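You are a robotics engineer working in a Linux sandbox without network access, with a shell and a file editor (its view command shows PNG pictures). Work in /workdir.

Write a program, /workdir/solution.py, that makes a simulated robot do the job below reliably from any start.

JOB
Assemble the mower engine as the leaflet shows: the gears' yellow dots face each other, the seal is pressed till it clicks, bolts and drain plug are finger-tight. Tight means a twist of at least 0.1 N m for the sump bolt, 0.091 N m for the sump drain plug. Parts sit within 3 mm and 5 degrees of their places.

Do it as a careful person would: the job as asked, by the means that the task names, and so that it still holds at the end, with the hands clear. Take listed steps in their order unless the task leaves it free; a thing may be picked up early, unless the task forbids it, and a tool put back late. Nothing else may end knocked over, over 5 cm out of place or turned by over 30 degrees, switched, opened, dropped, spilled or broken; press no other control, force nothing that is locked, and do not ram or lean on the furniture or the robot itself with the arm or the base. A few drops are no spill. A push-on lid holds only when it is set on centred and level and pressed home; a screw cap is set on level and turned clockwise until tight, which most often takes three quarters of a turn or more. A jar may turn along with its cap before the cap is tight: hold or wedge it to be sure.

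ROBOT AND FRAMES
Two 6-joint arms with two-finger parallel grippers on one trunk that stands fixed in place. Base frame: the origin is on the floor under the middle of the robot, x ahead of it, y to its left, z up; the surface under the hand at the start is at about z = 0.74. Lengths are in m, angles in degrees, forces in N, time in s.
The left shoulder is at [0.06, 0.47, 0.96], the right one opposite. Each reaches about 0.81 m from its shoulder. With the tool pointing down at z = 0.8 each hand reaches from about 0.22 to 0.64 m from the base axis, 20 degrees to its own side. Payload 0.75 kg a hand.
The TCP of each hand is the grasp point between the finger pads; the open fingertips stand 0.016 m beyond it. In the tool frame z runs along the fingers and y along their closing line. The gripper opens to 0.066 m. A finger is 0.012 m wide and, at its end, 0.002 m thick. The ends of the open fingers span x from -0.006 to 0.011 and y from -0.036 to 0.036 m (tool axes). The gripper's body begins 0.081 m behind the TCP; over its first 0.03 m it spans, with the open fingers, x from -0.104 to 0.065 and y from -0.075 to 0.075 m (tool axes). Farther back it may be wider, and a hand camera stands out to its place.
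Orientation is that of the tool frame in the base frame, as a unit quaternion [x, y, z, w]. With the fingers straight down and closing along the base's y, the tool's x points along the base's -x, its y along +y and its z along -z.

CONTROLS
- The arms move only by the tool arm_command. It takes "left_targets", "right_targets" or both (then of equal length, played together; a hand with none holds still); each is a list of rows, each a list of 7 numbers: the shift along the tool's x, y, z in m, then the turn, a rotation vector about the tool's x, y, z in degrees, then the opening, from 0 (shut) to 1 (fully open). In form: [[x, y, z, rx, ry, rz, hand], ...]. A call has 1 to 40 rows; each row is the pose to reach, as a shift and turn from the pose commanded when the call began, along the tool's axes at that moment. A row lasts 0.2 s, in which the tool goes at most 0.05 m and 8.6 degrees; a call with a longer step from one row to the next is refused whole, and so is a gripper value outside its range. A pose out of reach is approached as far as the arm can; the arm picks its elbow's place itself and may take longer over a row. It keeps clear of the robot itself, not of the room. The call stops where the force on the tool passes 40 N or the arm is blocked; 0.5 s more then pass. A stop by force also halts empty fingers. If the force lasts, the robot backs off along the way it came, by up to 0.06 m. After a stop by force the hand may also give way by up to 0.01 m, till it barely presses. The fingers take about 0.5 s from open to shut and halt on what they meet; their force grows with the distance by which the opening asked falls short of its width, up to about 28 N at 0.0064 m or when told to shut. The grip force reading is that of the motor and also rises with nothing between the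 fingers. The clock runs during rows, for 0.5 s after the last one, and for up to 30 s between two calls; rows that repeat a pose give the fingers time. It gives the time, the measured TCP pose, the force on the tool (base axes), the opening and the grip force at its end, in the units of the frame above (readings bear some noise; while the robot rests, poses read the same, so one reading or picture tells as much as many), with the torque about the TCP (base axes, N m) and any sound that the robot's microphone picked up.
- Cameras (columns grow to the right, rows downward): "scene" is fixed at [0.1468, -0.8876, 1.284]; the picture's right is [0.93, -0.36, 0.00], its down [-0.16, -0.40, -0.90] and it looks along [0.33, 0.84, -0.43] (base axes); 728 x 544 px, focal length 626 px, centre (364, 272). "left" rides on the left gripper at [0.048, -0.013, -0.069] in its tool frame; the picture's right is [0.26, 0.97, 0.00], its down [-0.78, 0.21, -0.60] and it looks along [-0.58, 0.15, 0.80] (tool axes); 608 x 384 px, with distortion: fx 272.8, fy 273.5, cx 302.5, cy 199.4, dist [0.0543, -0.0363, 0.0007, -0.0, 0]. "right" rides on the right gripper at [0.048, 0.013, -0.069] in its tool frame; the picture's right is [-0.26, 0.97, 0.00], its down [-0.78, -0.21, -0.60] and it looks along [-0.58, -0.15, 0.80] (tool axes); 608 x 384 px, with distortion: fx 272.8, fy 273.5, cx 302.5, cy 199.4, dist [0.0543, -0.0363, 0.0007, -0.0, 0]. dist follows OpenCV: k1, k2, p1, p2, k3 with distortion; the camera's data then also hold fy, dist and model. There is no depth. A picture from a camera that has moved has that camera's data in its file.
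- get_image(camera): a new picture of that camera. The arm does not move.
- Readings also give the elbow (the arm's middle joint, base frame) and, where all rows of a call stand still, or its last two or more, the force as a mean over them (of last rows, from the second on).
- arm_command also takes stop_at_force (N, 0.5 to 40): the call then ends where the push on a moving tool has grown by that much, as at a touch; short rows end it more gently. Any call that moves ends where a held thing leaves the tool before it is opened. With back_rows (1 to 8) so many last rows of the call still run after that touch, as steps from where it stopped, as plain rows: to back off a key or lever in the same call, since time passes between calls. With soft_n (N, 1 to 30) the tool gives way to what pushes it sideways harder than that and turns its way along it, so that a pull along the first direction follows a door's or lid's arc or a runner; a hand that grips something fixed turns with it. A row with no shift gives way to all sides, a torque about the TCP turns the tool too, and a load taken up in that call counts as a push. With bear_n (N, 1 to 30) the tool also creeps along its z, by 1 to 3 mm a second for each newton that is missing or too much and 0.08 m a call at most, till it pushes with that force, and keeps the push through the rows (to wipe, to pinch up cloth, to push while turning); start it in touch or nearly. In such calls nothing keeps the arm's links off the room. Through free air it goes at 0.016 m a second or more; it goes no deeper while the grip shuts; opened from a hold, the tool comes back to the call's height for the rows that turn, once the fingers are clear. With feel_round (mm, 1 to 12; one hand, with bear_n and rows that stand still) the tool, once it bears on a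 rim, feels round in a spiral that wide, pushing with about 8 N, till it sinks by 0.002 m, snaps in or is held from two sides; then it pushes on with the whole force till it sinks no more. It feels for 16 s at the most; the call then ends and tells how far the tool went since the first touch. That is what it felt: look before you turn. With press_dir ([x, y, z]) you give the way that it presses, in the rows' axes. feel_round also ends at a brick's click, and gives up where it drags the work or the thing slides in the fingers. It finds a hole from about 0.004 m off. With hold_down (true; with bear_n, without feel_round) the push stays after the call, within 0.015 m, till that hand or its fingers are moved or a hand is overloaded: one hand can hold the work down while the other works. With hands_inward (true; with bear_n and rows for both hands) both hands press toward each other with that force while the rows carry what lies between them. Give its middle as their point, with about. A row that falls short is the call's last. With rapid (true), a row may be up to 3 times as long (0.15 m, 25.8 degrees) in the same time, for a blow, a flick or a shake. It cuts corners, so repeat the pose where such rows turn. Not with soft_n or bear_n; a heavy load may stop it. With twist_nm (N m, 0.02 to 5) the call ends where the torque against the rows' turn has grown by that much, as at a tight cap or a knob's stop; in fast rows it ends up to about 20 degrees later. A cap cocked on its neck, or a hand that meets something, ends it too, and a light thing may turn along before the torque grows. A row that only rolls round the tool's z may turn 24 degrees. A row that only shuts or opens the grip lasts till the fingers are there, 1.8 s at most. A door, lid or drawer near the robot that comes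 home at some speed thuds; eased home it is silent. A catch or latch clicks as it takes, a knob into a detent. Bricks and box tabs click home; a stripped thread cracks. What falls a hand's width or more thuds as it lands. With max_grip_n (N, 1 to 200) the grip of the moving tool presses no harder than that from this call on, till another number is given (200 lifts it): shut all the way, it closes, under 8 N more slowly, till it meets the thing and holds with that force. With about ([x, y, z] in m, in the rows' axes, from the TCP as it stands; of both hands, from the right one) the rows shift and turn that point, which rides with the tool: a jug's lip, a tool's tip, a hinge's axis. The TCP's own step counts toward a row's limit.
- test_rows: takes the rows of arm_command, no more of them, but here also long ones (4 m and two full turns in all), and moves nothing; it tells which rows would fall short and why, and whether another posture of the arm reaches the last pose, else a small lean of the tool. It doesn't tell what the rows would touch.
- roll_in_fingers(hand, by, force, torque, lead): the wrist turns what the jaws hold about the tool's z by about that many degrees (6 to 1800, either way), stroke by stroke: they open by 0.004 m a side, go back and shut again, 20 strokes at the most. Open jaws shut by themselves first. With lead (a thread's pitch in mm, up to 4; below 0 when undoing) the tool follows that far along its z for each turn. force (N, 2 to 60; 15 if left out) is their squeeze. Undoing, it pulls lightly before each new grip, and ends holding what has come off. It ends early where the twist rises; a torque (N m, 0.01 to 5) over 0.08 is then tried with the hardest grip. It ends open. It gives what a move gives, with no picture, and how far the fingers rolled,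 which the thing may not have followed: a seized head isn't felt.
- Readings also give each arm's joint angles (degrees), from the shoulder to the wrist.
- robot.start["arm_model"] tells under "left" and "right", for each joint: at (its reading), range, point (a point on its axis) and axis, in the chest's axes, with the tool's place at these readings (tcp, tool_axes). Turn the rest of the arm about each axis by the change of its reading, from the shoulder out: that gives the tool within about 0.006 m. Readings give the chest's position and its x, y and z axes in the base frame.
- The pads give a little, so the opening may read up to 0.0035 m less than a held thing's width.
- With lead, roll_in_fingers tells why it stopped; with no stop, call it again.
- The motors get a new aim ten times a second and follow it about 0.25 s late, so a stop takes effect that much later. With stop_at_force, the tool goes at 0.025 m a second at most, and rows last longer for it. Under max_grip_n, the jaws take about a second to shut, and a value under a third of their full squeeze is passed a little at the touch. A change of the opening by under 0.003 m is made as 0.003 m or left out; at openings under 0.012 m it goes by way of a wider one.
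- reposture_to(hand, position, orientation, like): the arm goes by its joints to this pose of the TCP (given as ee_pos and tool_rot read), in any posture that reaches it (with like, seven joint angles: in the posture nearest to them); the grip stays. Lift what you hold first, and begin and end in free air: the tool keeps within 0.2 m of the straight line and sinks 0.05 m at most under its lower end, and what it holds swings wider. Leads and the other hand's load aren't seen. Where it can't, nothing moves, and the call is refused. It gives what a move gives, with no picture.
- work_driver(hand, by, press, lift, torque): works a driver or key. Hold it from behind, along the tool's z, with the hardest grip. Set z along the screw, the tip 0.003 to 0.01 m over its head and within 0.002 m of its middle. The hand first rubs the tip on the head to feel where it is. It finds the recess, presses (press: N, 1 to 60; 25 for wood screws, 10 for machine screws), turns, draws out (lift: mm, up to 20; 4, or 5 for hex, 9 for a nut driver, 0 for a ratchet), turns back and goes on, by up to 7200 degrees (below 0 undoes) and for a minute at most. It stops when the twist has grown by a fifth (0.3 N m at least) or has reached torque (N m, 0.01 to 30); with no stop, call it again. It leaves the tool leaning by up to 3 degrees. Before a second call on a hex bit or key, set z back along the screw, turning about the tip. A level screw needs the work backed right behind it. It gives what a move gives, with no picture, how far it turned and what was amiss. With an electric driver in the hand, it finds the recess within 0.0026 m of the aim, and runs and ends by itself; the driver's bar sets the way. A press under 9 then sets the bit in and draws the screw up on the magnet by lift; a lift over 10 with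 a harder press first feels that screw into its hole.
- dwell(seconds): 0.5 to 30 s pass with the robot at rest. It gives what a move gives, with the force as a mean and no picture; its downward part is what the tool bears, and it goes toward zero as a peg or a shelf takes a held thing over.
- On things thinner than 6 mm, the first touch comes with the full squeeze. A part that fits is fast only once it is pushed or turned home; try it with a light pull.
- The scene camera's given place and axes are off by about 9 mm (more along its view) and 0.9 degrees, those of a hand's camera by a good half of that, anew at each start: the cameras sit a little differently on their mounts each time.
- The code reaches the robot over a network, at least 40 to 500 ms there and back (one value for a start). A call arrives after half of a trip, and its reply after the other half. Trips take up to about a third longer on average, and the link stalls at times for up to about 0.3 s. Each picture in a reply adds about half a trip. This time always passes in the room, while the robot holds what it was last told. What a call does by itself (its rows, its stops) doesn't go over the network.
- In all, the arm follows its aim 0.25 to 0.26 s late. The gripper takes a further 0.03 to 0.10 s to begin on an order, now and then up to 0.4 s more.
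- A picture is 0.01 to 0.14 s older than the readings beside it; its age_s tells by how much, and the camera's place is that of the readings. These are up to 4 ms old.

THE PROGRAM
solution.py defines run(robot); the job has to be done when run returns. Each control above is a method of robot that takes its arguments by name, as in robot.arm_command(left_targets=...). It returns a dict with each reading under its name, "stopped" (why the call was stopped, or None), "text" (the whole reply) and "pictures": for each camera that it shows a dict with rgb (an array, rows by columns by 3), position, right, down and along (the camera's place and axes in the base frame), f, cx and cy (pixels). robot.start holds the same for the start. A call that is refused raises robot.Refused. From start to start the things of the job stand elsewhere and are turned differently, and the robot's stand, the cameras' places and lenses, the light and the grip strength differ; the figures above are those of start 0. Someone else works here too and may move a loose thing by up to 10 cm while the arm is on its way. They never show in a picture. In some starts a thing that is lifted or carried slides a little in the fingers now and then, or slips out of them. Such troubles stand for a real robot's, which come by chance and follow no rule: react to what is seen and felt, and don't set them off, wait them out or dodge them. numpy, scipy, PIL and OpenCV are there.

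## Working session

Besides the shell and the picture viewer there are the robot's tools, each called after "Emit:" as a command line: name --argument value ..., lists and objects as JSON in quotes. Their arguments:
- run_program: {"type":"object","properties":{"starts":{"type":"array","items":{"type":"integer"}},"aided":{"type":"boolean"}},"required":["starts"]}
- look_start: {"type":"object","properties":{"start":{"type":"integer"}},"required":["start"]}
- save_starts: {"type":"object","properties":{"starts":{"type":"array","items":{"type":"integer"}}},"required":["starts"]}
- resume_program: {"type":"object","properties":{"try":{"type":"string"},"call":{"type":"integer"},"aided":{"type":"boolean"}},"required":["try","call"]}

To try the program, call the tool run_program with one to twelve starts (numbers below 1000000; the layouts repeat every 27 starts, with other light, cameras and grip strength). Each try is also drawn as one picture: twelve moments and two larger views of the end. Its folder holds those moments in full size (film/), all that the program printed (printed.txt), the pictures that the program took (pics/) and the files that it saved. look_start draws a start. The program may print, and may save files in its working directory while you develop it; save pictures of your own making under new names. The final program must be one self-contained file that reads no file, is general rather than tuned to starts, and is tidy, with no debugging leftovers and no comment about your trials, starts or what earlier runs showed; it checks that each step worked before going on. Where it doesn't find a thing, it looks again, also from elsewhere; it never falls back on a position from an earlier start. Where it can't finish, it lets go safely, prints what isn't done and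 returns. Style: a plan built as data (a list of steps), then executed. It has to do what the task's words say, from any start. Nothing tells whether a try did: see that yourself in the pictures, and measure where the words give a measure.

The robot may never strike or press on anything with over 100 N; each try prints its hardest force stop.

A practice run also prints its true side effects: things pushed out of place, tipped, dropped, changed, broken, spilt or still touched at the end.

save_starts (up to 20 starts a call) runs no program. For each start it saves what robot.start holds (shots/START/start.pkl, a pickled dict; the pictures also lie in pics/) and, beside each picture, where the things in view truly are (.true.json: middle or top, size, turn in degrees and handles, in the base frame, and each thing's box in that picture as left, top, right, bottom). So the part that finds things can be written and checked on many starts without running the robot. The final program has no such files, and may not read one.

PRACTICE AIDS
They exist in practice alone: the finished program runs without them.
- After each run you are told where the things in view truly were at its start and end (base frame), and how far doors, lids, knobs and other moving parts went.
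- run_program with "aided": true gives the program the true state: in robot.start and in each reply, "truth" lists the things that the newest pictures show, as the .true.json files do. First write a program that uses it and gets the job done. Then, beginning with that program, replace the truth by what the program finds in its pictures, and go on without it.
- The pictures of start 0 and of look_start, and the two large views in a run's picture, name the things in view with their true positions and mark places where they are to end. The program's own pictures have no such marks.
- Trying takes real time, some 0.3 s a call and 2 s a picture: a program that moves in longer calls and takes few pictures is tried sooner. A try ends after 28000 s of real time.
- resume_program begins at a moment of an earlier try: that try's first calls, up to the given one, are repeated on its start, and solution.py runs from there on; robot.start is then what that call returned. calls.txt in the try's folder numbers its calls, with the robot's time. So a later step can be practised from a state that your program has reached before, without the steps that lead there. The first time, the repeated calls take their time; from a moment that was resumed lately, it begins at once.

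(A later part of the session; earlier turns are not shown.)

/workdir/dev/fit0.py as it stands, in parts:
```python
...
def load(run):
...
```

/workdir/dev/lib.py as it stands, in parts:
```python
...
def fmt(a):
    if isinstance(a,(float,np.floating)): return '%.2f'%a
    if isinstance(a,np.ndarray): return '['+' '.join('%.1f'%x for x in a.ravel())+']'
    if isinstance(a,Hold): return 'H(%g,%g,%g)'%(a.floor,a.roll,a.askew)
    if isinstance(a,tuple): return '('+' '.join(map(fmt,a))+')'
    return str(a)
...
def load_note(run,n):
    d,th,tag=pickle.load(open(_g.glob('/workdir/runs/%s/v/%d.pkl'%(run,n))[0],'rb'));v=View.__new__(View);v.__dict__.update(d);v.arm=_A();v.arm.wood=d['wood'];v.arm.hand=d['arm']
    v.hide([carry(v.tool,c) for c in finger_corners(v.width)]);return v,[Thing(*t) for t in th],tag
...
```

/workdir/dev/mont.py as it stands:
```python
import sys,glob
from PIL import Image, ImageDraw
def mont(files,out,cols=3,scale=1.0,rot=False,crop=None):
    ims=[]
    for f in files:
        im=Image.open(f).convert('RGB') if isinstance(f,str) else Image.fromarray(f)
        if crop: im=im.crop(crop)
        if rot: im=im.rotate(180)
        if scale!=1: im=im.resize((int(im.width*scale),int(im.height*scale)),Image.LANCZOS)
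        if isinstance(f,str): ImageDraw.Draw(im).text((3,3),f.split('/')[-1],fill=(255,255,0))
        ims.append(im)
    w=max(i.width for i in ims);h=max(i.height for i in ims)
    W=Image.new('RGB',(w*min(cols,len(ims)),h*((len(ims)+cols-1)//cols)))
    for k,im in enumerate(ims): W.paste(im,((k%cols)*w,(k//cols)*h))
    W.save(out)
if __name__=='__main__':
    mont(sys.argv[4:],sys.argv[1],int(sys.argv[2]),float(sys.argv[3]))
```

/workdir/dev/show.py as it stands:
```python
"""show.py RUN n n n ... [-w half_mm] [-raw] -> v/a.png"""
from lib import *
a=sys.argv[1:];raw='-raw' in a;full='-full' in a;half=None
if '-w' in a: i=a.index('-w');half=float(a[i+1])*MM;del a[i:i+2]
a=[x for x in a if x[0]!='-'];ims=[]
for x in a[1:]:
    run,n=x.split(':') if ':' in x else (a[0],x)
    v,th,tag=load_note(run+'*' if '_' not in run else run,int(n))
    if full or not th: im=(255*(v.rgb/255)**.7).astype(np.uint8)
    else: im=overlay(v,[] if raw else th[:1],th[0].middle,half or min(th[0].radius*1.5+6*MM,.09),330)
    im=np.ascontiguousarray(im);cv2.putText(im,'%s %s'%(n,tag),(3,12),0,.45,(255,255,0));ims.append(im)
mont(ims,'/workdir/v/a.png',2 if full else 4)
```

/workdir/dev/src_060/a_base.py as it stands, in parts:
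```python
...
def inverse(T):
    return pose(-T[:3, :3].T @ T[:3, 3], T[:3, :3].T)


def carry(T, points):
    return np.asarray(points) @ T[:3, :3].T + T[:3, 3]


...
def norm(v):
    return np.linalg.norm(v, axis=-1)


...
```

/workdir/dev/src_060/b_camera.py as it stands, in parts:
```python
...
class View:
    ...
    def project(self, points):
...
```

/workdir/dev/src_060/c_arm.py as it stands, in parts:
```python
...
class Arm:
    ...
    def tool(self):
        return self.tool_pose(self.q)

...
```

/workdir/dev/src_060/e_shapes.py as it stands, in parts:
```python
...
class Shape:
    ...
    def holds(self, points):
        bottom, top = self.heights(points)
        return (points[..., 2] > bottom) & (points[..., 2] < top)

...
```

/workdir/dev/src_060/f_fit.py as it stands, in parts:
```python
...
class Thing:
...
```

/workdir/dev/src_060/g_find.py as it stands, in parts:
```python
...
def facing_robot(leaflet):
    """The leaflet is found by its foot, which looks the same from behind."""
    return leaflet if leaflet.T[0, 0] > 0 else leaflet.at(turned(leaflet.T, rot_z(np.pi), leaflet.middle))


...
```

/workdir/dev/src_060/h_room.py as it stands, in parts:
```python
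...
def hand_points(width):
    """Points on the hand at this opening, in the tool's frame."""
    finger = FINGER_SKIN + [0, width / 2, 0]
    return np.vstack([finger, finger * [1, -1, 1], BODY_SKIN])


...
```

```bash
cd /workdir/dev; cat lg.sh; W=150 ./lg.sh 060_start32 15 15 'haul\|stock' | head -70
```

```text
#!/bin/bash
# lg.sh RUN [from-step [to-step]] [grep -v pattern]
awk -v a=${2:-0} -v b=${3:-99} '/=====/{s=($4=="end")?99:$4} s>=a&&s<=b' /workdir/runs/$1/log.txt | grep -v "JOINTS ALLOW\|torque grew" | grep -v "${4:-zzzz}" | sed 's/-0\.0\([] ]\)/0\1/g; s/ 0\.0\([] ]\)/ 0\1/g; s/\[0\.0 /[0 /; s/^ *//; s/^\([0-9]*\) *[0-9]* /\1 /' | cut -c1-${W:-140}
1247 ===== 15 seal real 4277 cpu 137
1247 pick seal right 1.29 H(2.5,0,0) 20.00
1249 recognise seal [0.1 0 0.0 0 0.0 0] 0.83 #123
1257 at grip [0 -0.5 -0.4 0.2 -0.1 0]
1258 recognise seal [-0.1 0.4 0 0.0 0 0.0] 0.81 #124
1260 shut 34.60 0.60 [0.2 0 -0.2 0 0 0]
1262 measure seal [0.2 0 0.5 0 0.3 0] 0.80 34.60 #125
1264 measure seal [-0.2 -0.1 0.4 -0.1 -0.1 0] 0.95 34.60 #126
1270 over mouth [-0.2 -0.4 -2.9 0 0 -0.5]
1271 dipped -6.63 [0 0.3 0 0.7 -0.5 -0.5] [-2.7 -2.4 0.8]
1272 measure seal [0.2 0.1 -0.4 -0.4 -0.3 0] 0.97 35.50 #127
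1274 seated 0.68 [-0.4 0.1 0 0.4 -0.2 -0.4] [-1.9 -1.1 -0.1]
1278 gauge seal [-0.3 0.6 4.2 0 0 40.4] 4.20 0.72 #128
1278 stand left 2.53 2.00
1282 gauge seal [0.7 0.2 3.7 0 0 40.4] 3.69 0.83 #129
1282 stand right 5.08 0.00
1286 gauge seal [0.8 0.2 3.7 0 0 40.4] 3.72 0.77 #130
1286 stand right 4.05 6.00
1301 touched [1.4 1.1 6.4 0 0.1 -0.3] [4.6 5.8 11.5]
1302 bear 2 [1.2 1.0 9.7 0 -0.1 -0.2] [5.1 8.0 6.1]
1303 bear 5 [0.9 0.8 9.7 0.2 -0.3 -0.1] [-2.1 -2.9 4.5]
1304 bear 8 [1.1 0.8 9.5 0.2 -0.2 -0.1] [-1.9 -2.2 10.4]
1305 bear 11 [1.1 0.9 9.4 0.1 -0.3 -0.1] [7.1 7.2 16.8]
1306 bear 14 [1.2 0.9 9.3 0.2 -0.4 -0.1] [6.2 7.3 20.2]
1307 bear 17 [1.1 0.7 9.4 0 -0.5 0] [0 1.2 21.3]
1308 bear 20 [1.2 0.9 9.3 0.1 -0.5 0] [5.2 6.5 26.9]
1309 bear 23 [1.2 0.8 9.2 0.1 -0.4 0] [-2.1 -2.0 22.6]
1310 bear 26 [1.2 1.0 9.1 0 -0.4 0] [4.8 5.8 31.7]
1311 bear 29 [1.2 1.0 9.1 0 -0.4 0] [-4.2 -4.6 30.0]
1312 STOPPED stopped in row 3 (right hand): the force on the tool passed its limit at 40 N (the readings are from after the stop); the commanded pose 
1312 bear 32 [1.1 1.0 9.8 0.1 -0.4 0] [-0.3 0 5.1]
1312 pressed [1.1 1.0 6.8 0.1 -0.4 0] [-0.3 0 5.1]
1316 gauge seal [-0.5 -0.2 7.5 0 0 40.4] 7.52 0.76 #131
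1316 stand left 2.72 2.00
1320 gauge seal [-0.5 0.7 4.5 0 0 40.4] 4.48 0.80 #132
1320 stand right 5.95 0.00
1324 gauge seal [-0.4 -0.1 6.5 0 0 40.4] 6.53 0.73 #133
1324 stand right 4.05 6.00
1331 touched [1.7 0.9 6.6 0.3 -0.1 -0.4] [-4.2 -7.2 2.2]
1332 bear 2 [1.5 1.0 9.7 0.1 -0.2 -0.2] [7.0 8.7 4.5]
1333 bear 5 [1.4 0.9 9.5 0.2 -0.3 -0.1] [8.6 10.4 9.7]
1334 bear 8 [1.3 0.8 9.5 0.1 -0.3 -0.1] [-1.2 -1.8 8.4]
1335 bear 11 [1.6 0.9 9.3 0.2 -0.4 -0.1] [3.1 3.8 14.7]
1336 bear 14 [1.6 0.8 9.3 0 -0.4 -0.1] [-1.7 -1.4 15.7]
1337 bear 17 [1.6 0.8 9.2 0 -0.4 -0.1] [-0.1 -1.5 18.0]
1338 bear 20 [1.7 0.8 9.2 0.1 -0.4 -0.1] [6.8 9.1 26.2]
1339 bear 23 [1.6 0.8 9.3 0.1 -0.4 -0.1] [-1.8 -2.4 23.7]
1340 bear 26 [1.6 0.7 9.2 0.2 -0.4 -0.1] [-3.1 -3.4 26.8]
1341 STOPPED stopped in row 5 (right hand): the force on the tool passed its limit at 40 N (the readings are from after the stop); the commanded pose 
1341 bear 29 [1.6 1.0 9.4 0.2 -0.5 -0.1] [0 -0.9 4.1]
1341 pressed [1.6 1.0 6.4 0.2 -0.5 -0.1] [0 -0.9 4.1]
1345 gauge seal [-0.4 -0.1 7.4 0 0 40.4] 7.42 0.77 #134
1345 stand left 2.70 2.00
1349 gauge seal [0.2 0.9 5.4 0 0 40.4] 5.40 0.76 #135
1349 stand right 5.98 0.00
1353 gauge seal [0.6 0 4.1 0 0 40.4] 4.11 0.75 #136
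1353 TROUBLE the seal does not go home
1354 gauge seal [0.6 -0.1 4.8 0 0 40.4] 4.78 0.66 #137
1354 stand left 1.48 0.00
1358 gauge seal [0.8 -0.1 4.0 0 0 40.4] 4.05 0.77 #138
1358 stand right 4.80 0.00
1362 gauge seal [0.8 -0.1 4.0 0 0 40.4] 4.00 0.72 #139
1362 stand right 4.05 6.00
1373 touched [0.6 0.8 6.7 0.3 -0.4 0.2] [1.5 2.6 7.4]
1374 bear 2 [0.5 0.6 9.6 0.2 -0.3 0.2] [2.6 3.1 3.3]
1375 bear 5 [0.3 0.3 9.7 0.2 -0.3 0.1] [-1.5 -1.9 5.2]
1376 bear 8 [0.4 0.3 9.5 0 -0.2 0.2] [-3.0 -3.0 9.2]
1377 bear 11 [0.5 0.2 9.6 0.2 -0.2 0.1] [-1.1 -0.8 13.4]
1378 bear 14 [0.4 0.3 9.5 0.2 -0.4 0.1] [6.7 8.4 19.7]
1379 bear 17 [0.6 0.4 9.2 -0.1 -0.3 0.2] [-1.8 -3.8 20.0]
```

```bash
cd /workdir/dev; for n in 45 48 50 52 28 30 33; do echo "== $n"; W=130 ./lg.sh 060_start$n 15 15 'haul\|stock\|bear \|pick\|recogn\|at grip\|stand\|over m\|move\|down\|dipped' | grep -v 'measure.* \(0\.9\|1\.[0-9]\)[0-9] ' | head -24; done
```

```text
== 45
1331 ===== 15 seal real 4123 cpu 71
1341 shut 34.10 0.60 [0.5 0 0.6 0 -0.4 0.1]
1362 shut 34.10 0.80 [0.5 0 0.9 0 -0.2 0.4]
1380 seated 0.23 [-0.4 0.4 0 0.2 0.3 0] [2.4 -2.5 0.4]
1384 gauge seal [0.1 0.1 3.6 0 0 -10.0] 3.64 0.98 #152
1386 gauge seal [0.1 0.2 3.2 0 0.0 -10.0] 3.15 0.80 #153
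1388 gauge seal [0.5 0.2 3.3 0 0.0 -10.0] 3.32 0.85 #154
1395 touched [0.7 -0.3 3.5 0 -0.1 0.3] [-3.3 3.9 3.2]
1401 HEARD snap
1401 pressed [0.6 -0.3 2.6 0.2 -0.1 -0.2] [0.4 0 22.4]
1404 gauge seal [-0.4 0.1 1.9 0 0 -10.0] 1.92 0.99 #155
1404 true seal z 1.1 yaw 10.00 tilt 0 engine -64.9
== 48
1666 ===== 15 seal real 6146 cpu 118
1676 shut 34.20 0.30 [1.2 0 0.0 0 0.4 0]
1678 measure seal [-0.7 -0.1 1.9 -0.2 -0.4 -0.1] 0.86 34.20 #147
1680 measure seal [-0.5 -0.1 0.7 -0.5 -1.1 0] 0.84 34.20 #148
1701 shut 34.20 1.50 [0.7 0 1.0 0 0.0 0.1]
1703 measure seal [-0.2 0.1 0.8 0.2 -0.7 0] 0.88 34.20 #152
1705 measure seal [-0.1 0 0.2 0.2 -0.2 0.1] 0.88 34.20 #153
1715 seated 0.71 [-0.6 0.2 0 0.5 -0.1 -0.2] [1.7 -3.4 0.6]
1719 gauge seal [-0.2 -0.1 2.8 0 0 -24.9] 2.81 0.93 #155
1721 gauge seal [0.1 -0.2 1.8 0 0 -24.9] 1.83 0.94 #156
1726 touched [-0.2 -0.3 2.2 -0.4 0.4 -0.2] [-4.0 4.5 1.5]
1729 HEARD snap
1729 pressed [-0.2 -0.3 1.5 -0.1 0 -0.2] [3.1 -3.4 12.1]
1732 gauge seal [-0.1 0.1 1.8 0 0 -24.9] 1.80 0.96 #157
1732 true seal z 1.1 yaw 70.00 tilt 0 engine -64.6
== 50
1368 ===== 15 seal real 4217 cpu 100
1380 shut 34.20 0.50 [-0.8 0 -2.3 0 0.0 0.2]
1397 seated -0.82 [0.6 0.3 0 0 0.4 -0.6] [4.4 4.6 0.7]
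1401 gauge seal [0.5 -0.2 3.7 0 0.0 35.5] 3.72 0.94 #142
1403 gauge seal [0.7 0.1 3.1 0 0.0 35.5] 3.11 0.89 #143
1408 touched [0.1 0.9 3.1 0 -0.4 0.3] [1.1 0.7 1.3]
1413 HEARD snap
1413 pressed [-0.3 -0.2 0.5 0 0 0.2] [2.9 3.8 17.7]
1416 gauge seal [-0.1 -0.3 1.8 0 0 35.5] 1.81 1.01 #144
1416 true seal z 1.0 yaw -53.00 tilt 0 engine -64.8
== 52
1141 ===== 15 seal real 4574 cpu 73
1150 shut 34.20 1.00 [0.6 0 -1.2 0 0.2 0.2]
1152 measure seal [-0.4 -0.2 0.9 -0.2 -1.3 0] 0.79 34.20 #127
1163 seated 0.45 [0.6 -0.1 0 -0.2 -0.5 0.3] [-2.4 -1.7 -1.1]
1167 gauge seal [-0.6 0.4 5.6 0 0 29.7] 5.57 0.89 #130
1176 touched [0.4 -0.6 5.3 0.2 0.8 0.1] [-5.5 -5.9 3.1]
1181 HEARD snap
1181 pressed [0.5 -1.3 0.9 -0.3 0.2 -0.1] [1.7 0.5 17.2]
1184 gauge seal [-0.4 0.1 1.8 0 0 29.7] 1.82 0.99 #131
1184 true seal z 0.6 yaw -165.00 tilt 0 engine -64.9
== 28
1489 ===== 15 seal real 3818 cpu 148
1499 shut 34.30 0.50 [1.0 0 0.6 0 0.3 -0.1]
1501 slid? 0.14 0.46 [0.9 -0.3 10.8 0.1 -23.7 -0.2]
1501 measure seal [0.9 -0.3 10.8 0.1 -23.7 -0.2] 0.46 34.00 #146
1501 TROUBLE the seal is not in the fingers
1502 slid? 0.11 0.46 [5.8 -0.1 11.4 0.3 -34.6 0.3]
1502 measure seal [5.8 -0.1 11.4 0.3 -34.6 0.3] 0.46 34.00 #147
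1574 found
1583 shut 34.00 0.70 [1.2 0 -0.6 0 0.2 -0.4]
1585 measure seal [-0.7 0.2 0.9 0.3 -0.3 0.1] 0.81 34.30 #150
1599 seated -0.33 [-0.4 -0.2 0 0.1 0 0.9] [1.4 -1.3 -0.1]
1603 gauge seal [-0.1 -0.8 6.8 0 0 64.2] 6.79 0.81 #153
1605 gauge seal [0.4 0.2 4.8 0 0.0 64.2] 4.82 0.83 #154
1607 gauge seal [-0.2 -0.8 2.9 0 0 64.2] 2.95 0.87 #155
1611 touched [0.2 0.3 2.0 0.2 0.3 0.1] [-1.2 2.4 4.0]
1615 HEARD snap
1615 pressed [0.4 0.7 1.1 0.1 0.1 0] [-0.3 0.8 16.6]
1618 gauge seal [-0.5 0.3 0.8 0 0 64.2] 0.84 0.96 #156
1618 true seal z 0 yaw 30.00 tilt 0 engine -64.7
== 30
1262 ===== 15 seal real 4580 cpu 54
1271 shut 33.90 0.80 [0.3 0 -1.3 0 -0.1 -0.1]
1290 seated -0.39 [-0.3 0.4 0 0.2 -0.1 -0.6] [4.5 5.5 0.5]
1294 gauge seal [0.8 -0.8 9.5 0 0 -169.4] 9.50 0.97 #138
1302 touched [1.0 -0.2 8.9 0 0.4 -0.3] [-5.1 6.9 1.2]
1305 HEARD snap
1305 pressed [0.6 2.0 1.1 0.1 0.1 0.2] [3.1 -4.5 11.8]
1308 gauge seal [-0.3 -0.2 1.9 0.1 0 -169.4] 1.87 0.95 #139
1308 true seal z 0.8 yaw 82.00 tilt 0 engine -64.8
== 33
1088 ===== 15 seal real 3591 cpu 57
1102 shut 34.80 0.20 [-0.7 0 1.0 0 -0.3 0.1]
1104 slid? 0.10 0.34 [11.3 0.1 8.7 0 20.7 0.3]
1104 measure seal [-0.1 -0.1 0.1 0.1 -0.8 0] 0.10 34.80 #125
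1104 TROUBLE the seal is not in the fingers
1105 slid? 0.10 0.33 [11.1 -0.1 7.9 0 28.3 0.1]
1105 measure seal [-0.2 -0.1 0 0.0 -1.2 0] 0.10 34.80 #126
1178 found
1193 shut 34.80 0.10 [3.5 0 1.8 -0.2 1.0 -0.3]
1195 slid? 0.09 0.29 [5.7 0.1 12.5 -0.2 -19.1 0]
1195 measure seal [0.1 0.1 0.1 -0.1 0 0.0] 0.09 34.80 #129
1195 TROUBLE the seal is not in the fingers
1196 slid? 0.10 0.31 [6.1 -0.5 12.1 0.5 -19.8 0]
1196 measure seal [-0.2 0 0 0 -0.4 0] 0.10 34.80 #130
1269 found
1281 shut 35.70 0.10 [-0.4 0 0.9 0 -0.5 0.1]
1283 slid? 0.12 0.34 [11.1 0.3 9.1 -0.2 16.9 0.5]
1283 measure seal [-0.4 -0.1 0 0.1 -1.3 0] 0.12 35.70 #133
1283 TROUBLE the seal is not in the fingers
1284 slid? 0.10 0.31 [10.2 -0.2 8.2 0.1 26.4 0.3]
1284 measure seal [-0.3 0.1 0 0 -1.6 0] 0.10 35.70 #134
1357 found
1370 shut 34.80 0.00 [-2.8 0 -1.1 0.1 0.6 0.1]
1372 slid? 0.09 0.38 [-6.5 -0.4 -10.3 -0.4 21.3 4.5]
```

```bash
cd /workdir/dev; OMP_NUM_THREADS=1 python show.py 060_start32 127 128 129 130 131 132 -raw -w 36; W=110 ./lg.sh 060_start32 15 17 'haul\|stock\|bear \|stand\|STOPP' | grep 'touched\|pressed\|HEARD\|true' | tail -22
```

```text
1341 pressed [1.6 1.0 6.4 0.2 -0.5 -0.1] [0 -0.9 4.1]
1373 touched [0.6 0.8 6.7 0.3 -0.4 0.2] [1.5 2.6 7.4]
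1383 pressed [0.3 0.8 6.8 -0.1 -0.5 0.1] [0.2 0.2 5.7]
1404 touched [-0.4 0 7.2 0 0.1 0.1] [-7.0 -7.9 3.3]
1414 pressed [-0.3 -0.3 7.0 -0.3 -0.2 0.1] [-0.4 1.2 5.3]
1441 touched [0.7 0.4 6.9 0.4 -0.1 0.2] [-7.6 -7.3 3.0]
1452 pressed [0.2 0.1 6.9 -0.2 -0.2 0.3] [-4.2 -4.8 0.1]
1478 touched [1.0 0.8 6.8 0.6 -0.2 0.2] [-5.9 -7.7 6.3]
1489 pressed [0.3 -1.2 7.3 -0.5 0 0.2] [-0.5 -0.9 3.6]
1524 touched [0.9 0.5 6.6 0.7 0.1 -0.4] [3.8 5.2 12.1]
1534 pressed [-0.4 0.1 7.1 -0.2 -0.3 0.2] [-1.4 -2.5 3.9]
1559 touched [0.8 1.5 6.3 0.8 -0.2 0.4] [-5.2 -6.0 3.9]
1570 pressed [-0.5 0.2 7.1 -0.3 -0.3 0.3] [0 0.8 4.9]
1605 touched [0.7 0.5 6.9 0.8 -0.7 -0.2] [-1.1 -0.9 5.4]
1617 pressed [-0.4 -0.7 7.2 -0.5 0 0] [0.7 0.3 4.8]
1635 touched [1.1 0.3 6.6 0.2 -0.3 -0.2] [0 -1.2 5.3]
1647 pressed [0.4 0 6.9 -0.2 -0.2 0.1] [-0.5 -0.1 3.8]
1677 touched [0.2 -0.2 7.1 0.6 -0.3 0] [1.5 1.4 6.3]
1688 pressed [-0.4 -0.6 7.1 -0.5 0 0.2] [0 0 4.5]
1712 touched [0.9 0.5 6.7 0.2 0.4 0.9] [-2.2 -1.3 5.1]
1722 pressed [0.4 0.3 6.8 -0.1 -0.3 0.4] [-1.6 -2.4 4.3]
1763 true pulley z -0.3 yaw 42.00 tilt 0 engine -64.9
```

View /workdir/v/a.png

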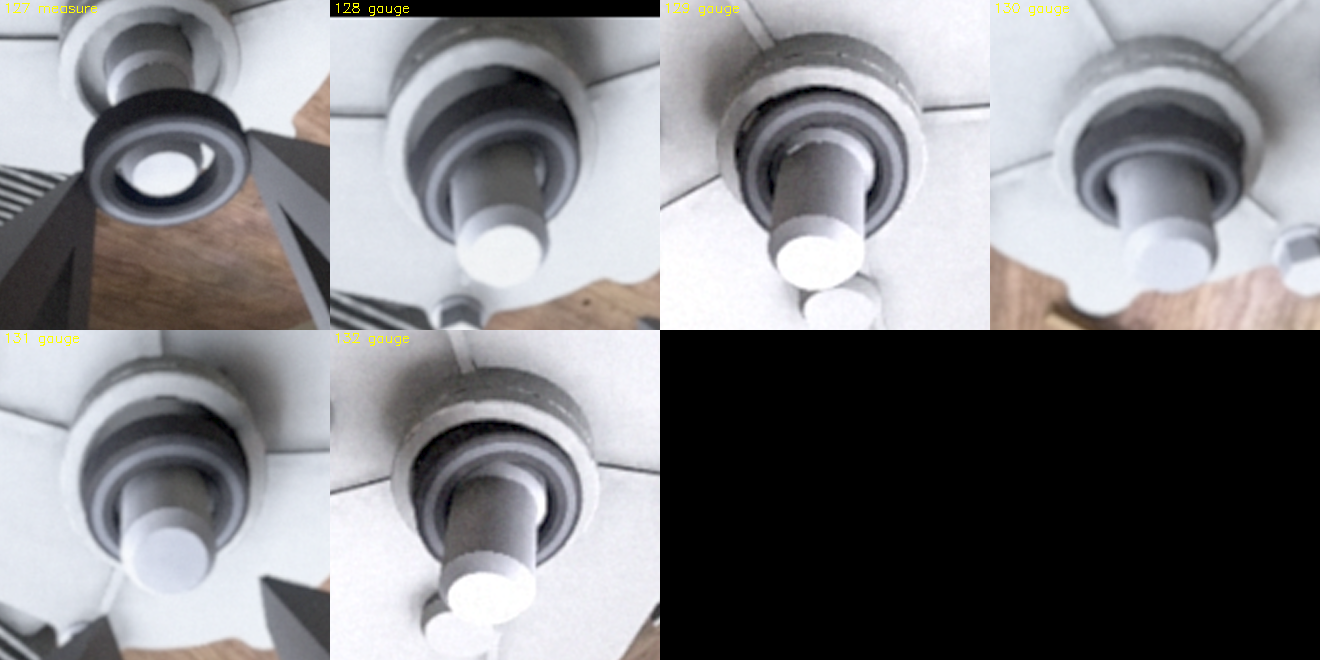

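```bash
cd /workdir/dev; W=150 ./lg.sh 060_start28 12 12 'haul\|stroke' | head -64
```

```text
828 ===== 12 bolt real 2194 cpu 77
828 pick bolt left 22.54 H(19,0,-50) 15.62
830 recognise bolt [-1.3 0.8 0 0 -0.1 -3.8] 0.71 #113
846 at grip [-2.3 -2.6 -3.0 0.7 1.0 -0.7]
847 recognise bolt [0 0 0.0 0 0 0] 0.00 #114
847 TROUBLE the bolt is not where it was
919 stock bolt [0.6 0.1 0.7] 0.90
919 found
919 pick bolt left 23.18 H(1,0,-50) 17.21
922 recognise bolt [0 -1.0 0 0 -0.1 -1.2] 1.06 #115
933 at grip [0.1 0.8 -1.2 -0.1 0.5 0]
934 recognise bolt [0 0 0.0 0 0 0] 0.00 #116
934 TROUBLE the bolt is not where it was
1006 found
1006 pick bolt left 23.73 H(1,0,-50) 17.58
1009 recognise bolt [-0.9 1.6 0 0 0 3.6] 0.95 #117
1020 at grip [-0.7 0.4 -1.7 0 0 0]
1021 recognise bolt [0 0 0.0 0 0 0] 0.00 #118
1021 TROUBLE the bolt is not where it was
1093 stock bolt [0.6 0.1 0.7] 0.90
1093 found
1093 pick bolt left 22.97 H(1,0,-50) 17.34
1096 recognise bolt [0.2 1.1 0 0 0 5.0] 0.81 #119
1105 at grip [0.2 0 -1.3 0.1 0.1 -0.1]
1106 recognise bolt [0 0 0.0 0 0.0 0] 0.00 #120
1106 TROUBLE the bolt is not where it was
1178 stock bolt [0.6 0.1 0.7] 0.85
1178 found
1178 pick bolt left 22.54 H(19,0,-50) 15.80
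1181 recognise bolt [0.1 -0.6 0.1 0.3 -0.4 0.1] 1.03 #121
1198 at grip [-2.7 -0.9 -1.4 1.1 0.1 0]
1199 recognise bolt [0 0 0.0 0 0 0] 0.00 #122
1199 TROUBLE the bolt is not where it was
1271 stock bolt [0.6 0.1 0.7] 0.87
1271 found
1271 pick bolt left 21.16 H(13,0,-50) 15.65
1274 recognise bolt [-0.5 -0.8 0 0 0 0] 0.90 #123
1295 at grip [-3.6 -2.5 -4.5 1.1 1.3 -0.3]
1296 recognise bolt [0 0 0.0 0 0 0] 0.00 #124
1296 TROUBLE the bolt is not where it was
1296 FAIL the bolt could not be fitted
```

```bash
cd /workdir/dev; OMP_NUM_THREADS=1 python show.py 060_start28 113 114 116 124 -w 70; sed -n 45,135p src/f_fit.py | grep -n "def sightings" -A14; W=150 ./lg.sh 060_start28 10 11 'haul\|stroke' | grep -B9 -A6 TROUBLE
```

```text
60:def sightings(thing, views, others=(), reach=4 * MM, most=6):
61-    """The pictures that show a thing best."""
62-    def merit(view):
63-        return unit(view.eye - thing.middle)[2] - 4 * norm(view.eye - thing.middle)
64-
65-    found, others = [], [o for o in others if o is not thing]
66-    for view in sorted(views, key=merit, reverse=True):
67-        if len(found) < most and visible(thing.points(24), view, ()).any():
68-            sighting = Sighting(thing, view, others, reach)
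69-            found += [sighting] if sighting.count > 7 else []
70-    return found
71-
72-
73-def search(poses, sights, steps=np.zeros((1, 6)), grain=0.0):
74-    """Of these poses with each of these nudges, the one whose edges fall best on those in the pictures, and its score."""
623 measure bolt [0 0 0.1 0.1 0.3 0] 1.08 13.60 #98
626 over mouth [-0.3 -0.5 -3.3 0.3 0.6 -0.6]
627 dipped -9.99 [1.3 1.9 0 1.3 -0.1 -0.4] [-2.9 -4.7 1.2]
628 seated 1.03 [0.5 -1.0 0 -0.1 0 0.3] [-1.3 -0.6 2.7]
632 gauge bolt [0.1 -0.7 12.2 0 0 114.4] 12.23 0.56 #99
632 stand left 2.04 0.00
636 gauge bolt [0.6 -0.4 3.1 0.1 -0.1 115.2] 3.07 0.29 #100
636 stand left 5.29 0.00
638 gauge bolt [0.5 -0.3 3.3 0 -0.1 104.8] 3.34 0.29 #101
638 TROUBLE the bolt does not show in its place
710 stock bolt [0.5 0 0.8] 0.42
710 stock bolt [0.6 0.1 0.7] 0.88
710 found (bolt [409.2 -97.2 746.4] 82.63 1.02)
710 pick bolt right 10.47 H(19,0,0) 1.39
712 recognise bolt [-1.0 -0.6 0.1 -0.3 -0.8 -1.0] 1.24 #102
720 at grip [0.5 0.9 0.6 0.2 -0.1 -0.1]
```

View /workdir/v/a.png

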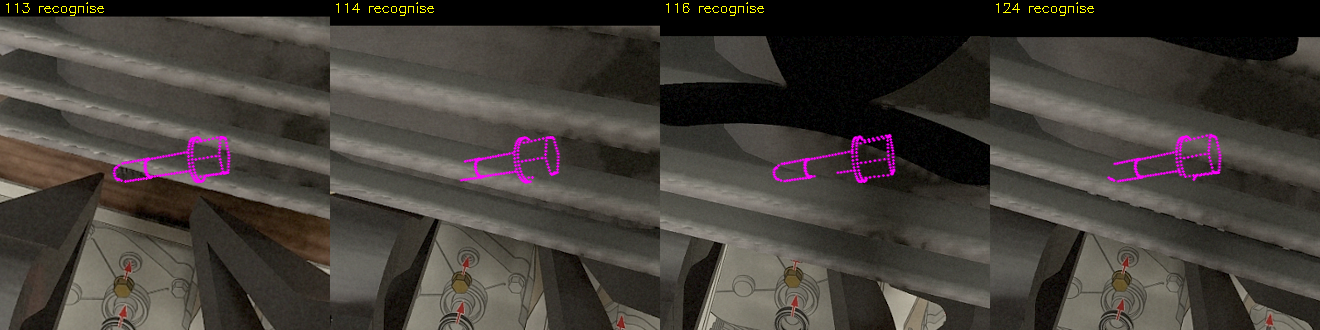

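```bash
cd /workdir/dev; W=150 ./lg.sh 060_start28 11 11 'haul\|stroke' | head -24 | cut -c1-120; OMP_NUM_THREADS=1 python show.py 060_start28 97 98 99 100 -w 60
```

```text
586 ===== 11 bolt real 1517 cpu 43
586 pick bolt right 15.41 H(19,0,0) 32.61
590 recognise bolt [-1.8 -1.6 0 0.5 0.4 0.3] 1.16 #89
596 at grip [0.6 -0.6 -0.2 0.2 0.1 0.1]
597 recognise bolt [0.6 0.3 -0.5 -0.9 -0.7 -0.2] 1.19 #90
598 shut 5.40 30.90 [1.0 0 1.1 27.4 0.3 -12.3]
600 slid? 0.68 0.97 [-2.0 -0.1 1.6 0.2 -0.9 0]
600 measure bolt [-1.8 0.1 1.2 0 -1.7 0] 0.95 5.40 #91
602 slid? 0.67 0.92 [-1.8 0 1.1 0.1 -0.9 0]
602 measure bolt [-1.8 0 1.1 0.1 -0.9 0] 0.92 5.40 #92
604 measure bolt [0 -0.1 0 0.0 0.3 0] 1.14 5.40 #93
607 down [0.9 0.4 1.5 -0.2 0 0.2]
611 recognise bolt [-2.6 0.9 -0.2 7.3 3.0 1.5] 1.08 #94
611 pick bolt right 6.34 H(40.3,0,0) 31.67
614 recognise bolt [2.4 0.7 0 6.5 2.9 3.6] 1.04 #95
617 at grip [-0.1 -0.7 0.3 -0.1 -0.2 0]
618 recognise bolt [1.2 0.6 0 -3.7 -1.7 -1.4] 1.23 #96
619 shut 13.60 31.20 [-0.2 0.1 -0.5 -13.8 -0.1 -11.6]
621 measure bolt [0.5 0.2 -0.3 -0.3 0.7 0] 1.20 13.60 #97
623 measure bolt [0 0 0.1 0.1 0.3 0] 1.08 13.60 #98
626 over mouth [-0.3 -0.5 -3.3 0.3 0.6 -0.6]
627 dipped -9.99 [1.3 1.9 0 1.3 -0.1 -0.4] [-2.9 -4.7 1.2]
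628 seated 1.03 [0.5 -1.0 0 -0.1 0 0.3] [-1.3 -0.6 2.7]
632 gauge bolt [0.1 -0.7 12.2 0 0 114.4] 12.23 0.56 #99
```

View /workdir/v/a.png

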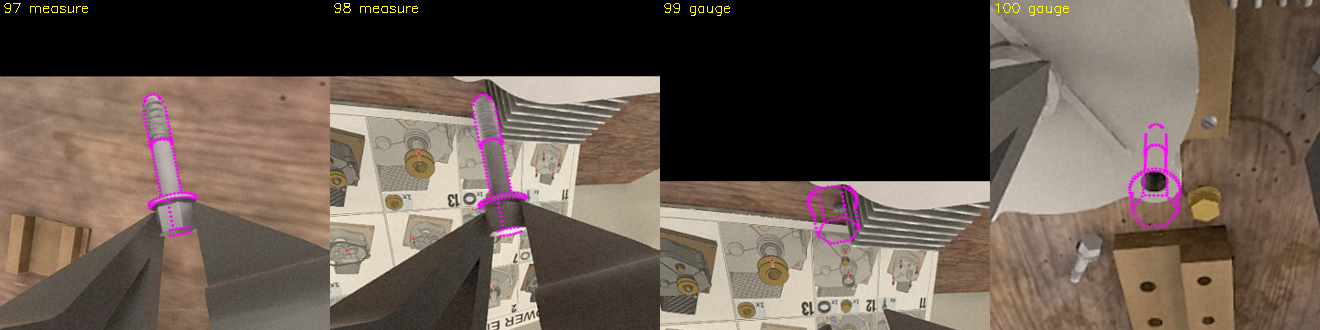

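```bash
cd /workdir/dev; awk '/^--- 62[5-9] |^--- 63[01] /{p=1;print;next} /^--- /{p=0} p' ../runs/060_start28/texts.txt | grep -i '^---\|right_gripper_w\|right_finger\|heard\|stopp\|right_ee\|right_contact' | tr '\n' ' ' | sed 's/--- /\n/g; s/right_//g' | cut -c1-200; echo; grep -c . ../runs/060_start28/log.txt; W=150 ./lg.sh 060_start50 10 13 'haul\|stroke\|stock' | grep -B7 -A3 'TROUBLE' | cut -c1-110
```

```text
625 arm_command ee_pos: [0.4656, 0.0303, 0.8983] contact_force: [-1.1, -0.4, 0.8] gripper_width: 0.0136 finger_force: 30.9 
626 arm_command ee_pos: [0.4649, 0.0305, 0.8973] contact_force: [1.4, 1.1, -1.5] gripper_width: 0.0136 finger_force: 31.1 
627 arm_command ee_pos: [0.4637, 0.029, 0.8844] contact_force: [-2.9, -4.7, 1.2] gripper_width: 0.0136 finger_force: 31.2 
628 arm_command ee_pos: [0.4657, 0.0306, 0.8683] contact_force: [-1.3, -0.6, 2.7] gripper_width: 0.0136 finger_force: 31.1 
629 arm_command ee_pos: [0.4657, 0.0303, 0.8673] contact_force: [1.9, 2.2, -1.2] gripper_width: 0.0136 finger_force: 31.6 
630 arm_command ee_pos: [0.4652, 0.0301, 0.8668] contact_force: [1.0, 2.8, -1.2] gripper_width: 0.0194 finger_force: 0.1 
631 arm_command ee_pos: [0.4638, 0.0292, 0.9075] contact_force: [1.0, 1.0, -2.4] gripper_width: 0.0194 finger_force: 0.1 

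503
656 at grip [0.5 -0.7 0.1 -0.2 -0.1 -0.2]
657 recognise bolt [-0.1 -0.2 0 0 0 -0.1] 1.28 #87
658 shut 13.40 31.70 [-0.7 0 -1.0 30.0 -0.2 0.1]
660 measure bolt [0 0.3 -0.2 0.2 -0.1 0] 1.25 13.40 #88
662 measure bolt [0 0 0.5 0 0.5 0] 1.21 13.40 #89
664 down [-0.5 -1.0 -0.6 0 0.3 -0.1]
668 recognise bolt [-0.3 -0.3 0 0 0.0 -5.9] 0.55 #90
668 TROUBLE the bolt is not where it was
741 found
741 pick bolt right 7.33 H(40.3,0,0) 32.92
743 recognise bolt [-0.7 0 0 0.6 0.8 -0.3] 1.28 #91
--
964 at grip [-4.5 0.3 -9.6 -1.3 1.3 2.1]
965 recognise bolt [-0.3 -0.1 0 0.1 -1.1 0.4] 1.03 #110
966 shut 0.00 25.80 [3.3 0 10.4 27.2 1.5 -12.6]
968 slid? 0.25 0.51 [7.1 -0.4 7.2 0.6 -8.0 -0.3]
968 measure bolt [7.1 -0.4 7.2 0.6 -8.0 -0.3] 0.51 0.00 #111
970 slid? 0.29 0.46 [10.4 -0.1 11.4 0.3 3.7 -0.1]
970 measure bolt [-0.8 0.1 -0.2 0 -1.4 0] 0.29 0.00 #112
970 TROUBLE the bolt is not in the fingers
971 slid? 0.34 0.52 [9.4 0.5 7.8 -0.7 0.1 0.4]
971 measure bolt [-0.2 0 0.0 0 -0.3 0] 0.34 0.00 #113
1044 found
--
1074 at grip [-5.1 1.6 -9.0 -0.7 1.6 1.1]
1075 recognise bolt [-0.2 0 0.0 0.1 -0.6 0.4] 1.06 #115
1076 shut 0.00 23.90 [1.7 0 10.0 -27.3 1.0 12.5]
1078 slid? 0.24 0.63 [8.1 -0.3 8.9 0.6 -5.8 -0.4]
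1078 measure bolt [8.1 -0.3 8.9 0.6 -5.8 -0.4] 0.63 0.00 #116
1080 slid? 0.28 0.49 [8.1 -0.2 9.3 0.5 -5.7 -0.4]
1080 measure bolt [0.2 0.8 0.2 -1.3 0.7 0.5] 0.28 0.00 #117
1080 TROUBLE the bolt is not in the fingers
1081 slid? 0.29 0.54 [-0.1 0.8 10.9 -1.0 23.1 0.2]
1081 measure bolt [-0.1 0.8 10.9 -1.0 23.1 0.2] 0.54 0.00 #118
1154 found
```

```bash
cd /workdir/dev; W=150 ./lg.sh 060_start48 13 13 'haul\|stroke\|stock\|found' | cut -c1-110 | head -24; grep -h 'at grip' ../runs/060_*/log.txt | awk '{gsub(/[][]/,""); if (sqrt($5*$5+$6*$6+$7*$7)>2.2) print}' | wc -l;  grep -h 'at grip' ../runs/060_*/log.txt | wc -l
cat > t_touch.py <<'X'
from lib import *
from scipy.spatial import cKDTree
for arg in sys.argv[1:]:
    run,step,n=arg.split(':');v,th,tag=load_note(run,int(n));D=pickle.load(open('/workdir/runs/%s/s%s.pkl'%(run,step),'rb'))
    things=[Thing(k,T) for k,T,m in D['things']];things=[facing_robot(t) if t.kind=='leaflet' else t for t in things]
    P=hand_points(v.width);W=carry(v.tool,P);E=[t for t in things if t.kind=='crankcase'][0]
    out=[]
    for t in things:
        if norm(t.middle-th[0].middle)<.02: continue
        C=carry(t.T,t.shape.cloud)
        d,i=cKDTree(C).query(W);ins=t.holds(W);d[ins]*=-1
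        if t.kind=='crankcase':
            d2=cKDTree(C[:,:2]) 
        k=d.argmin()
        if d[k]<.02: out.append((d[k],'%s %.1f hand%s at%s'%(t.kind,d[k]/MM,fmt(P[k]/MM),fmt(carry(inverse(t.T),W[k])/MM))))
        if t.kind in('crankcase','cover'):
            b=len(P)-len(BODY_SKIN);k=b+d[b:].argmin();out.append((d[k],'%s(body) %.1f hand%s at%s'%(t.kind,d[k]/MM,fmt(P[k]/MM),fmt(carry(inverse(t.T),W[k])/MM))))
    k=W[:,2].argmin();b=len(P)-len(BODY_SKIN);k2=b+W[b:,2].argmin()
    print(arg,v.arm.hand,'slant %.0f'%(np.arccos(-v.tool[2,2])/DEG),'x.z %.2f'%v.tool[2,0],'q',fmt(v.q/DEG),'low %.1f body %.1f'%((W[k,2]-BENCH)/MM,(W[k2,2]-BENCH)/MM),fmt(P[k2]/MM))
    for d,s in sorted(out)[:3]: print('    ',s)
X
OMP_NUM_THREADS=1 python t_touch.py 060_start50:13:110 060_start50:13:115 060_start28:12:114 060_start28:12:122 060_start28:12:124 060_start28:12:116
```

```text
1186 ===== 13 bolt real 4390 cpu 75
1186 pick bolt left inf H(40.3,0,0) 131.77
1186 TROUBLE no hand can bring the bolt to its place
1258 pick bolt left inf H(40.3,0,0) 131.17
1258 TROUBLE no hand can bring the bolt to its place
1330 pick bolt right 39.84 H(1,0,0) 49.19
1332 recognise bolt [-0.6 0.1 0.3 0.6 0.7 -0.3] 1.12 #138
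1360 TROUBLE the right arm is held up
1433 pick bolt left inf H(40.3,0,0) 130.42
1433 TROUBLE no hand can bring the bolt to its place
1505 pick bolt left inf H(40.3,0,0) 131.70
1505 TROUBLE no hand can bring the bolt to its place
1577 pick bolt left inf H(40.3,0,0) 131.01
1577 TROUBLE no hand can bring the bolt to its place
1577 FAIL the bolt could not be fitted
10
194
060_start50:13:110 right slant 20 x.z -0.30 q [30.0 57.2 55.0 22.0 69.0 -66.2] low 11.6 body 81.0 [58.0 -28.0 -77.0]
     bolt 5.1 hand[6.7 65.0 -79.0] at[-7.4 4.3 53.4]
     crankcase 6.3 hand[10.1 10.6 12.5] at[105.1 -71.9 17.6]
     cover 15.3 hand[20.0 65.0 -79.0] at[67.2 -110.7 36.3]
060_start50:13:115 right slant 19 x.z -0.28 q [30.2 57.5 54.1 20.6 69.7 -66.2] low 11.1 body 82.1 [58.0 -28.0 -77.0]
     bolt 5.2 hand[6.7 65.0 -79.0] at[-8.3 4.7 52.9]
     crankcase 7.2 hand[10.1 10.7 12.5] at[106.1 -73.6 17.0]
     cover 15.0 hand[6.7 65.0 -79.0] at[68.1 -98.6 39.7]
060_start28:12:114 left slant 17 x.z -0.19 q [30.4 64.1 41.7 7.4 62.3 19.3] low 3.4 body 79.0 [20.0 78.0 -79.0]
     crankcase 3.0 hand[20.0 -35.9 -40.0] at[161.9 -26.9 66.7]
     leaflet 5.1 hand[-106.0 28.0 -97.0] at[64.3 124.2 129.4]
     crankcase(body) 11.2 hand[58.0 28.0 -77.0] at[131.3 49.0 81.0]
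060_start28:12:122 left slant 17 x.z -0.18 q [30.8 64.8 40.5 7.0 62.5 22.5] low 1.6 body 76.9 [20.0 78.0 -79.0]
     leaflet 3.5 hand[-106.0 28.0 -97.0] at[63.3 124.5 126.8]
     crankcase 4.3 hand[20.0 -35.9 -40.0] at[163.1 -32.3 65.3]
     crankcase(body) 8.5 hand[58.0 28.0 -77.0] at[129.3 42.2 79.5]
060_start28:12:124 left slant 17 x.z -0.23 q [32.3 63.8 42.3 2.2 59.5 27.4] low 3.8 body 79.3 [58.0 28.0 -77.0]
     crankcase 6.5 hand[20.0 -29.0 -40.0] at[164.7 -32.3 63.3]
     crankcase(body) 8.3 hand[58.0 28.0 -77.0] at[126.6 33.6 79.3]
     leaflet 12.6 hand[-106.0 28.0 -97.0] at[58.0 119.9 135.2]
060_start28:12:116 left slant 17 x.z -0.25 q [33.3 68.0 34.7 1.6 62.6 24.3] low -0.1 body 74.6 [58.0 28.0 -77.0]
     crankcase 3.6 hand[58.0 28.0 -77.0] at[132.6 24.6 74.5]
     crankcase(body) 3.6 hand[58.0 28.0 -77.0] at[132.6 24.6 74.5]
     leaflet 8.2 hand[-106.0 28.0 -97.0] at[62.0 98.7 133.4]
```

```bash
cd /workdir/dev; OMP_NUM_THREADS=1 python - <<'X'
from lib import *
ims=[]
for run,n in (('059_start51',7),('059_start51',9),('059_start43',3)):
    v,th,tag=load_note(run,n);E=th[0];p=carry(E.T,np.array([140,0,45])*MM)
    uv0=v.project(p);r=.075/((p-v.eye)@v.T[:3,2])*v.focal[0];N=440;k=N/(2*r)
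    M=np.array([[k,0,N/2-k*uv0[0]],[0,k,N/2-k*uv0[1]]]);im=cv2.warpAffine(v.rgb,M,(N,N),flags=cv2.INTER_CUBIC);im=(255*(im/255)**.6).astype(np.uint8)
    for (x0,x1,y,z0,z1),c in (((87,154,44,0,71),(255,0,255)),((154,165,31,0,66),(0,255,0))):
        C=np.array(list(itertools.product((x0,x1),(-y,y),(z0,z1))))
        for i,j in itertools.combinations(range(8),2):
            if (C[i]!=C[j]).sum()==1:
                u=v.project(carry(E.T,np.linspace(C[i],C[j],12)*MM))@M[:,:2].T+M[:,2]
                if np.abs(u).max()<5000: cv2.polylines(im,[np.int32(u)],False,c,1,cv2.LINE_AA)
    ims.append(im)
mont(ims,'/workdir/v/a.png',3)
X
```

```text
(no output)
```

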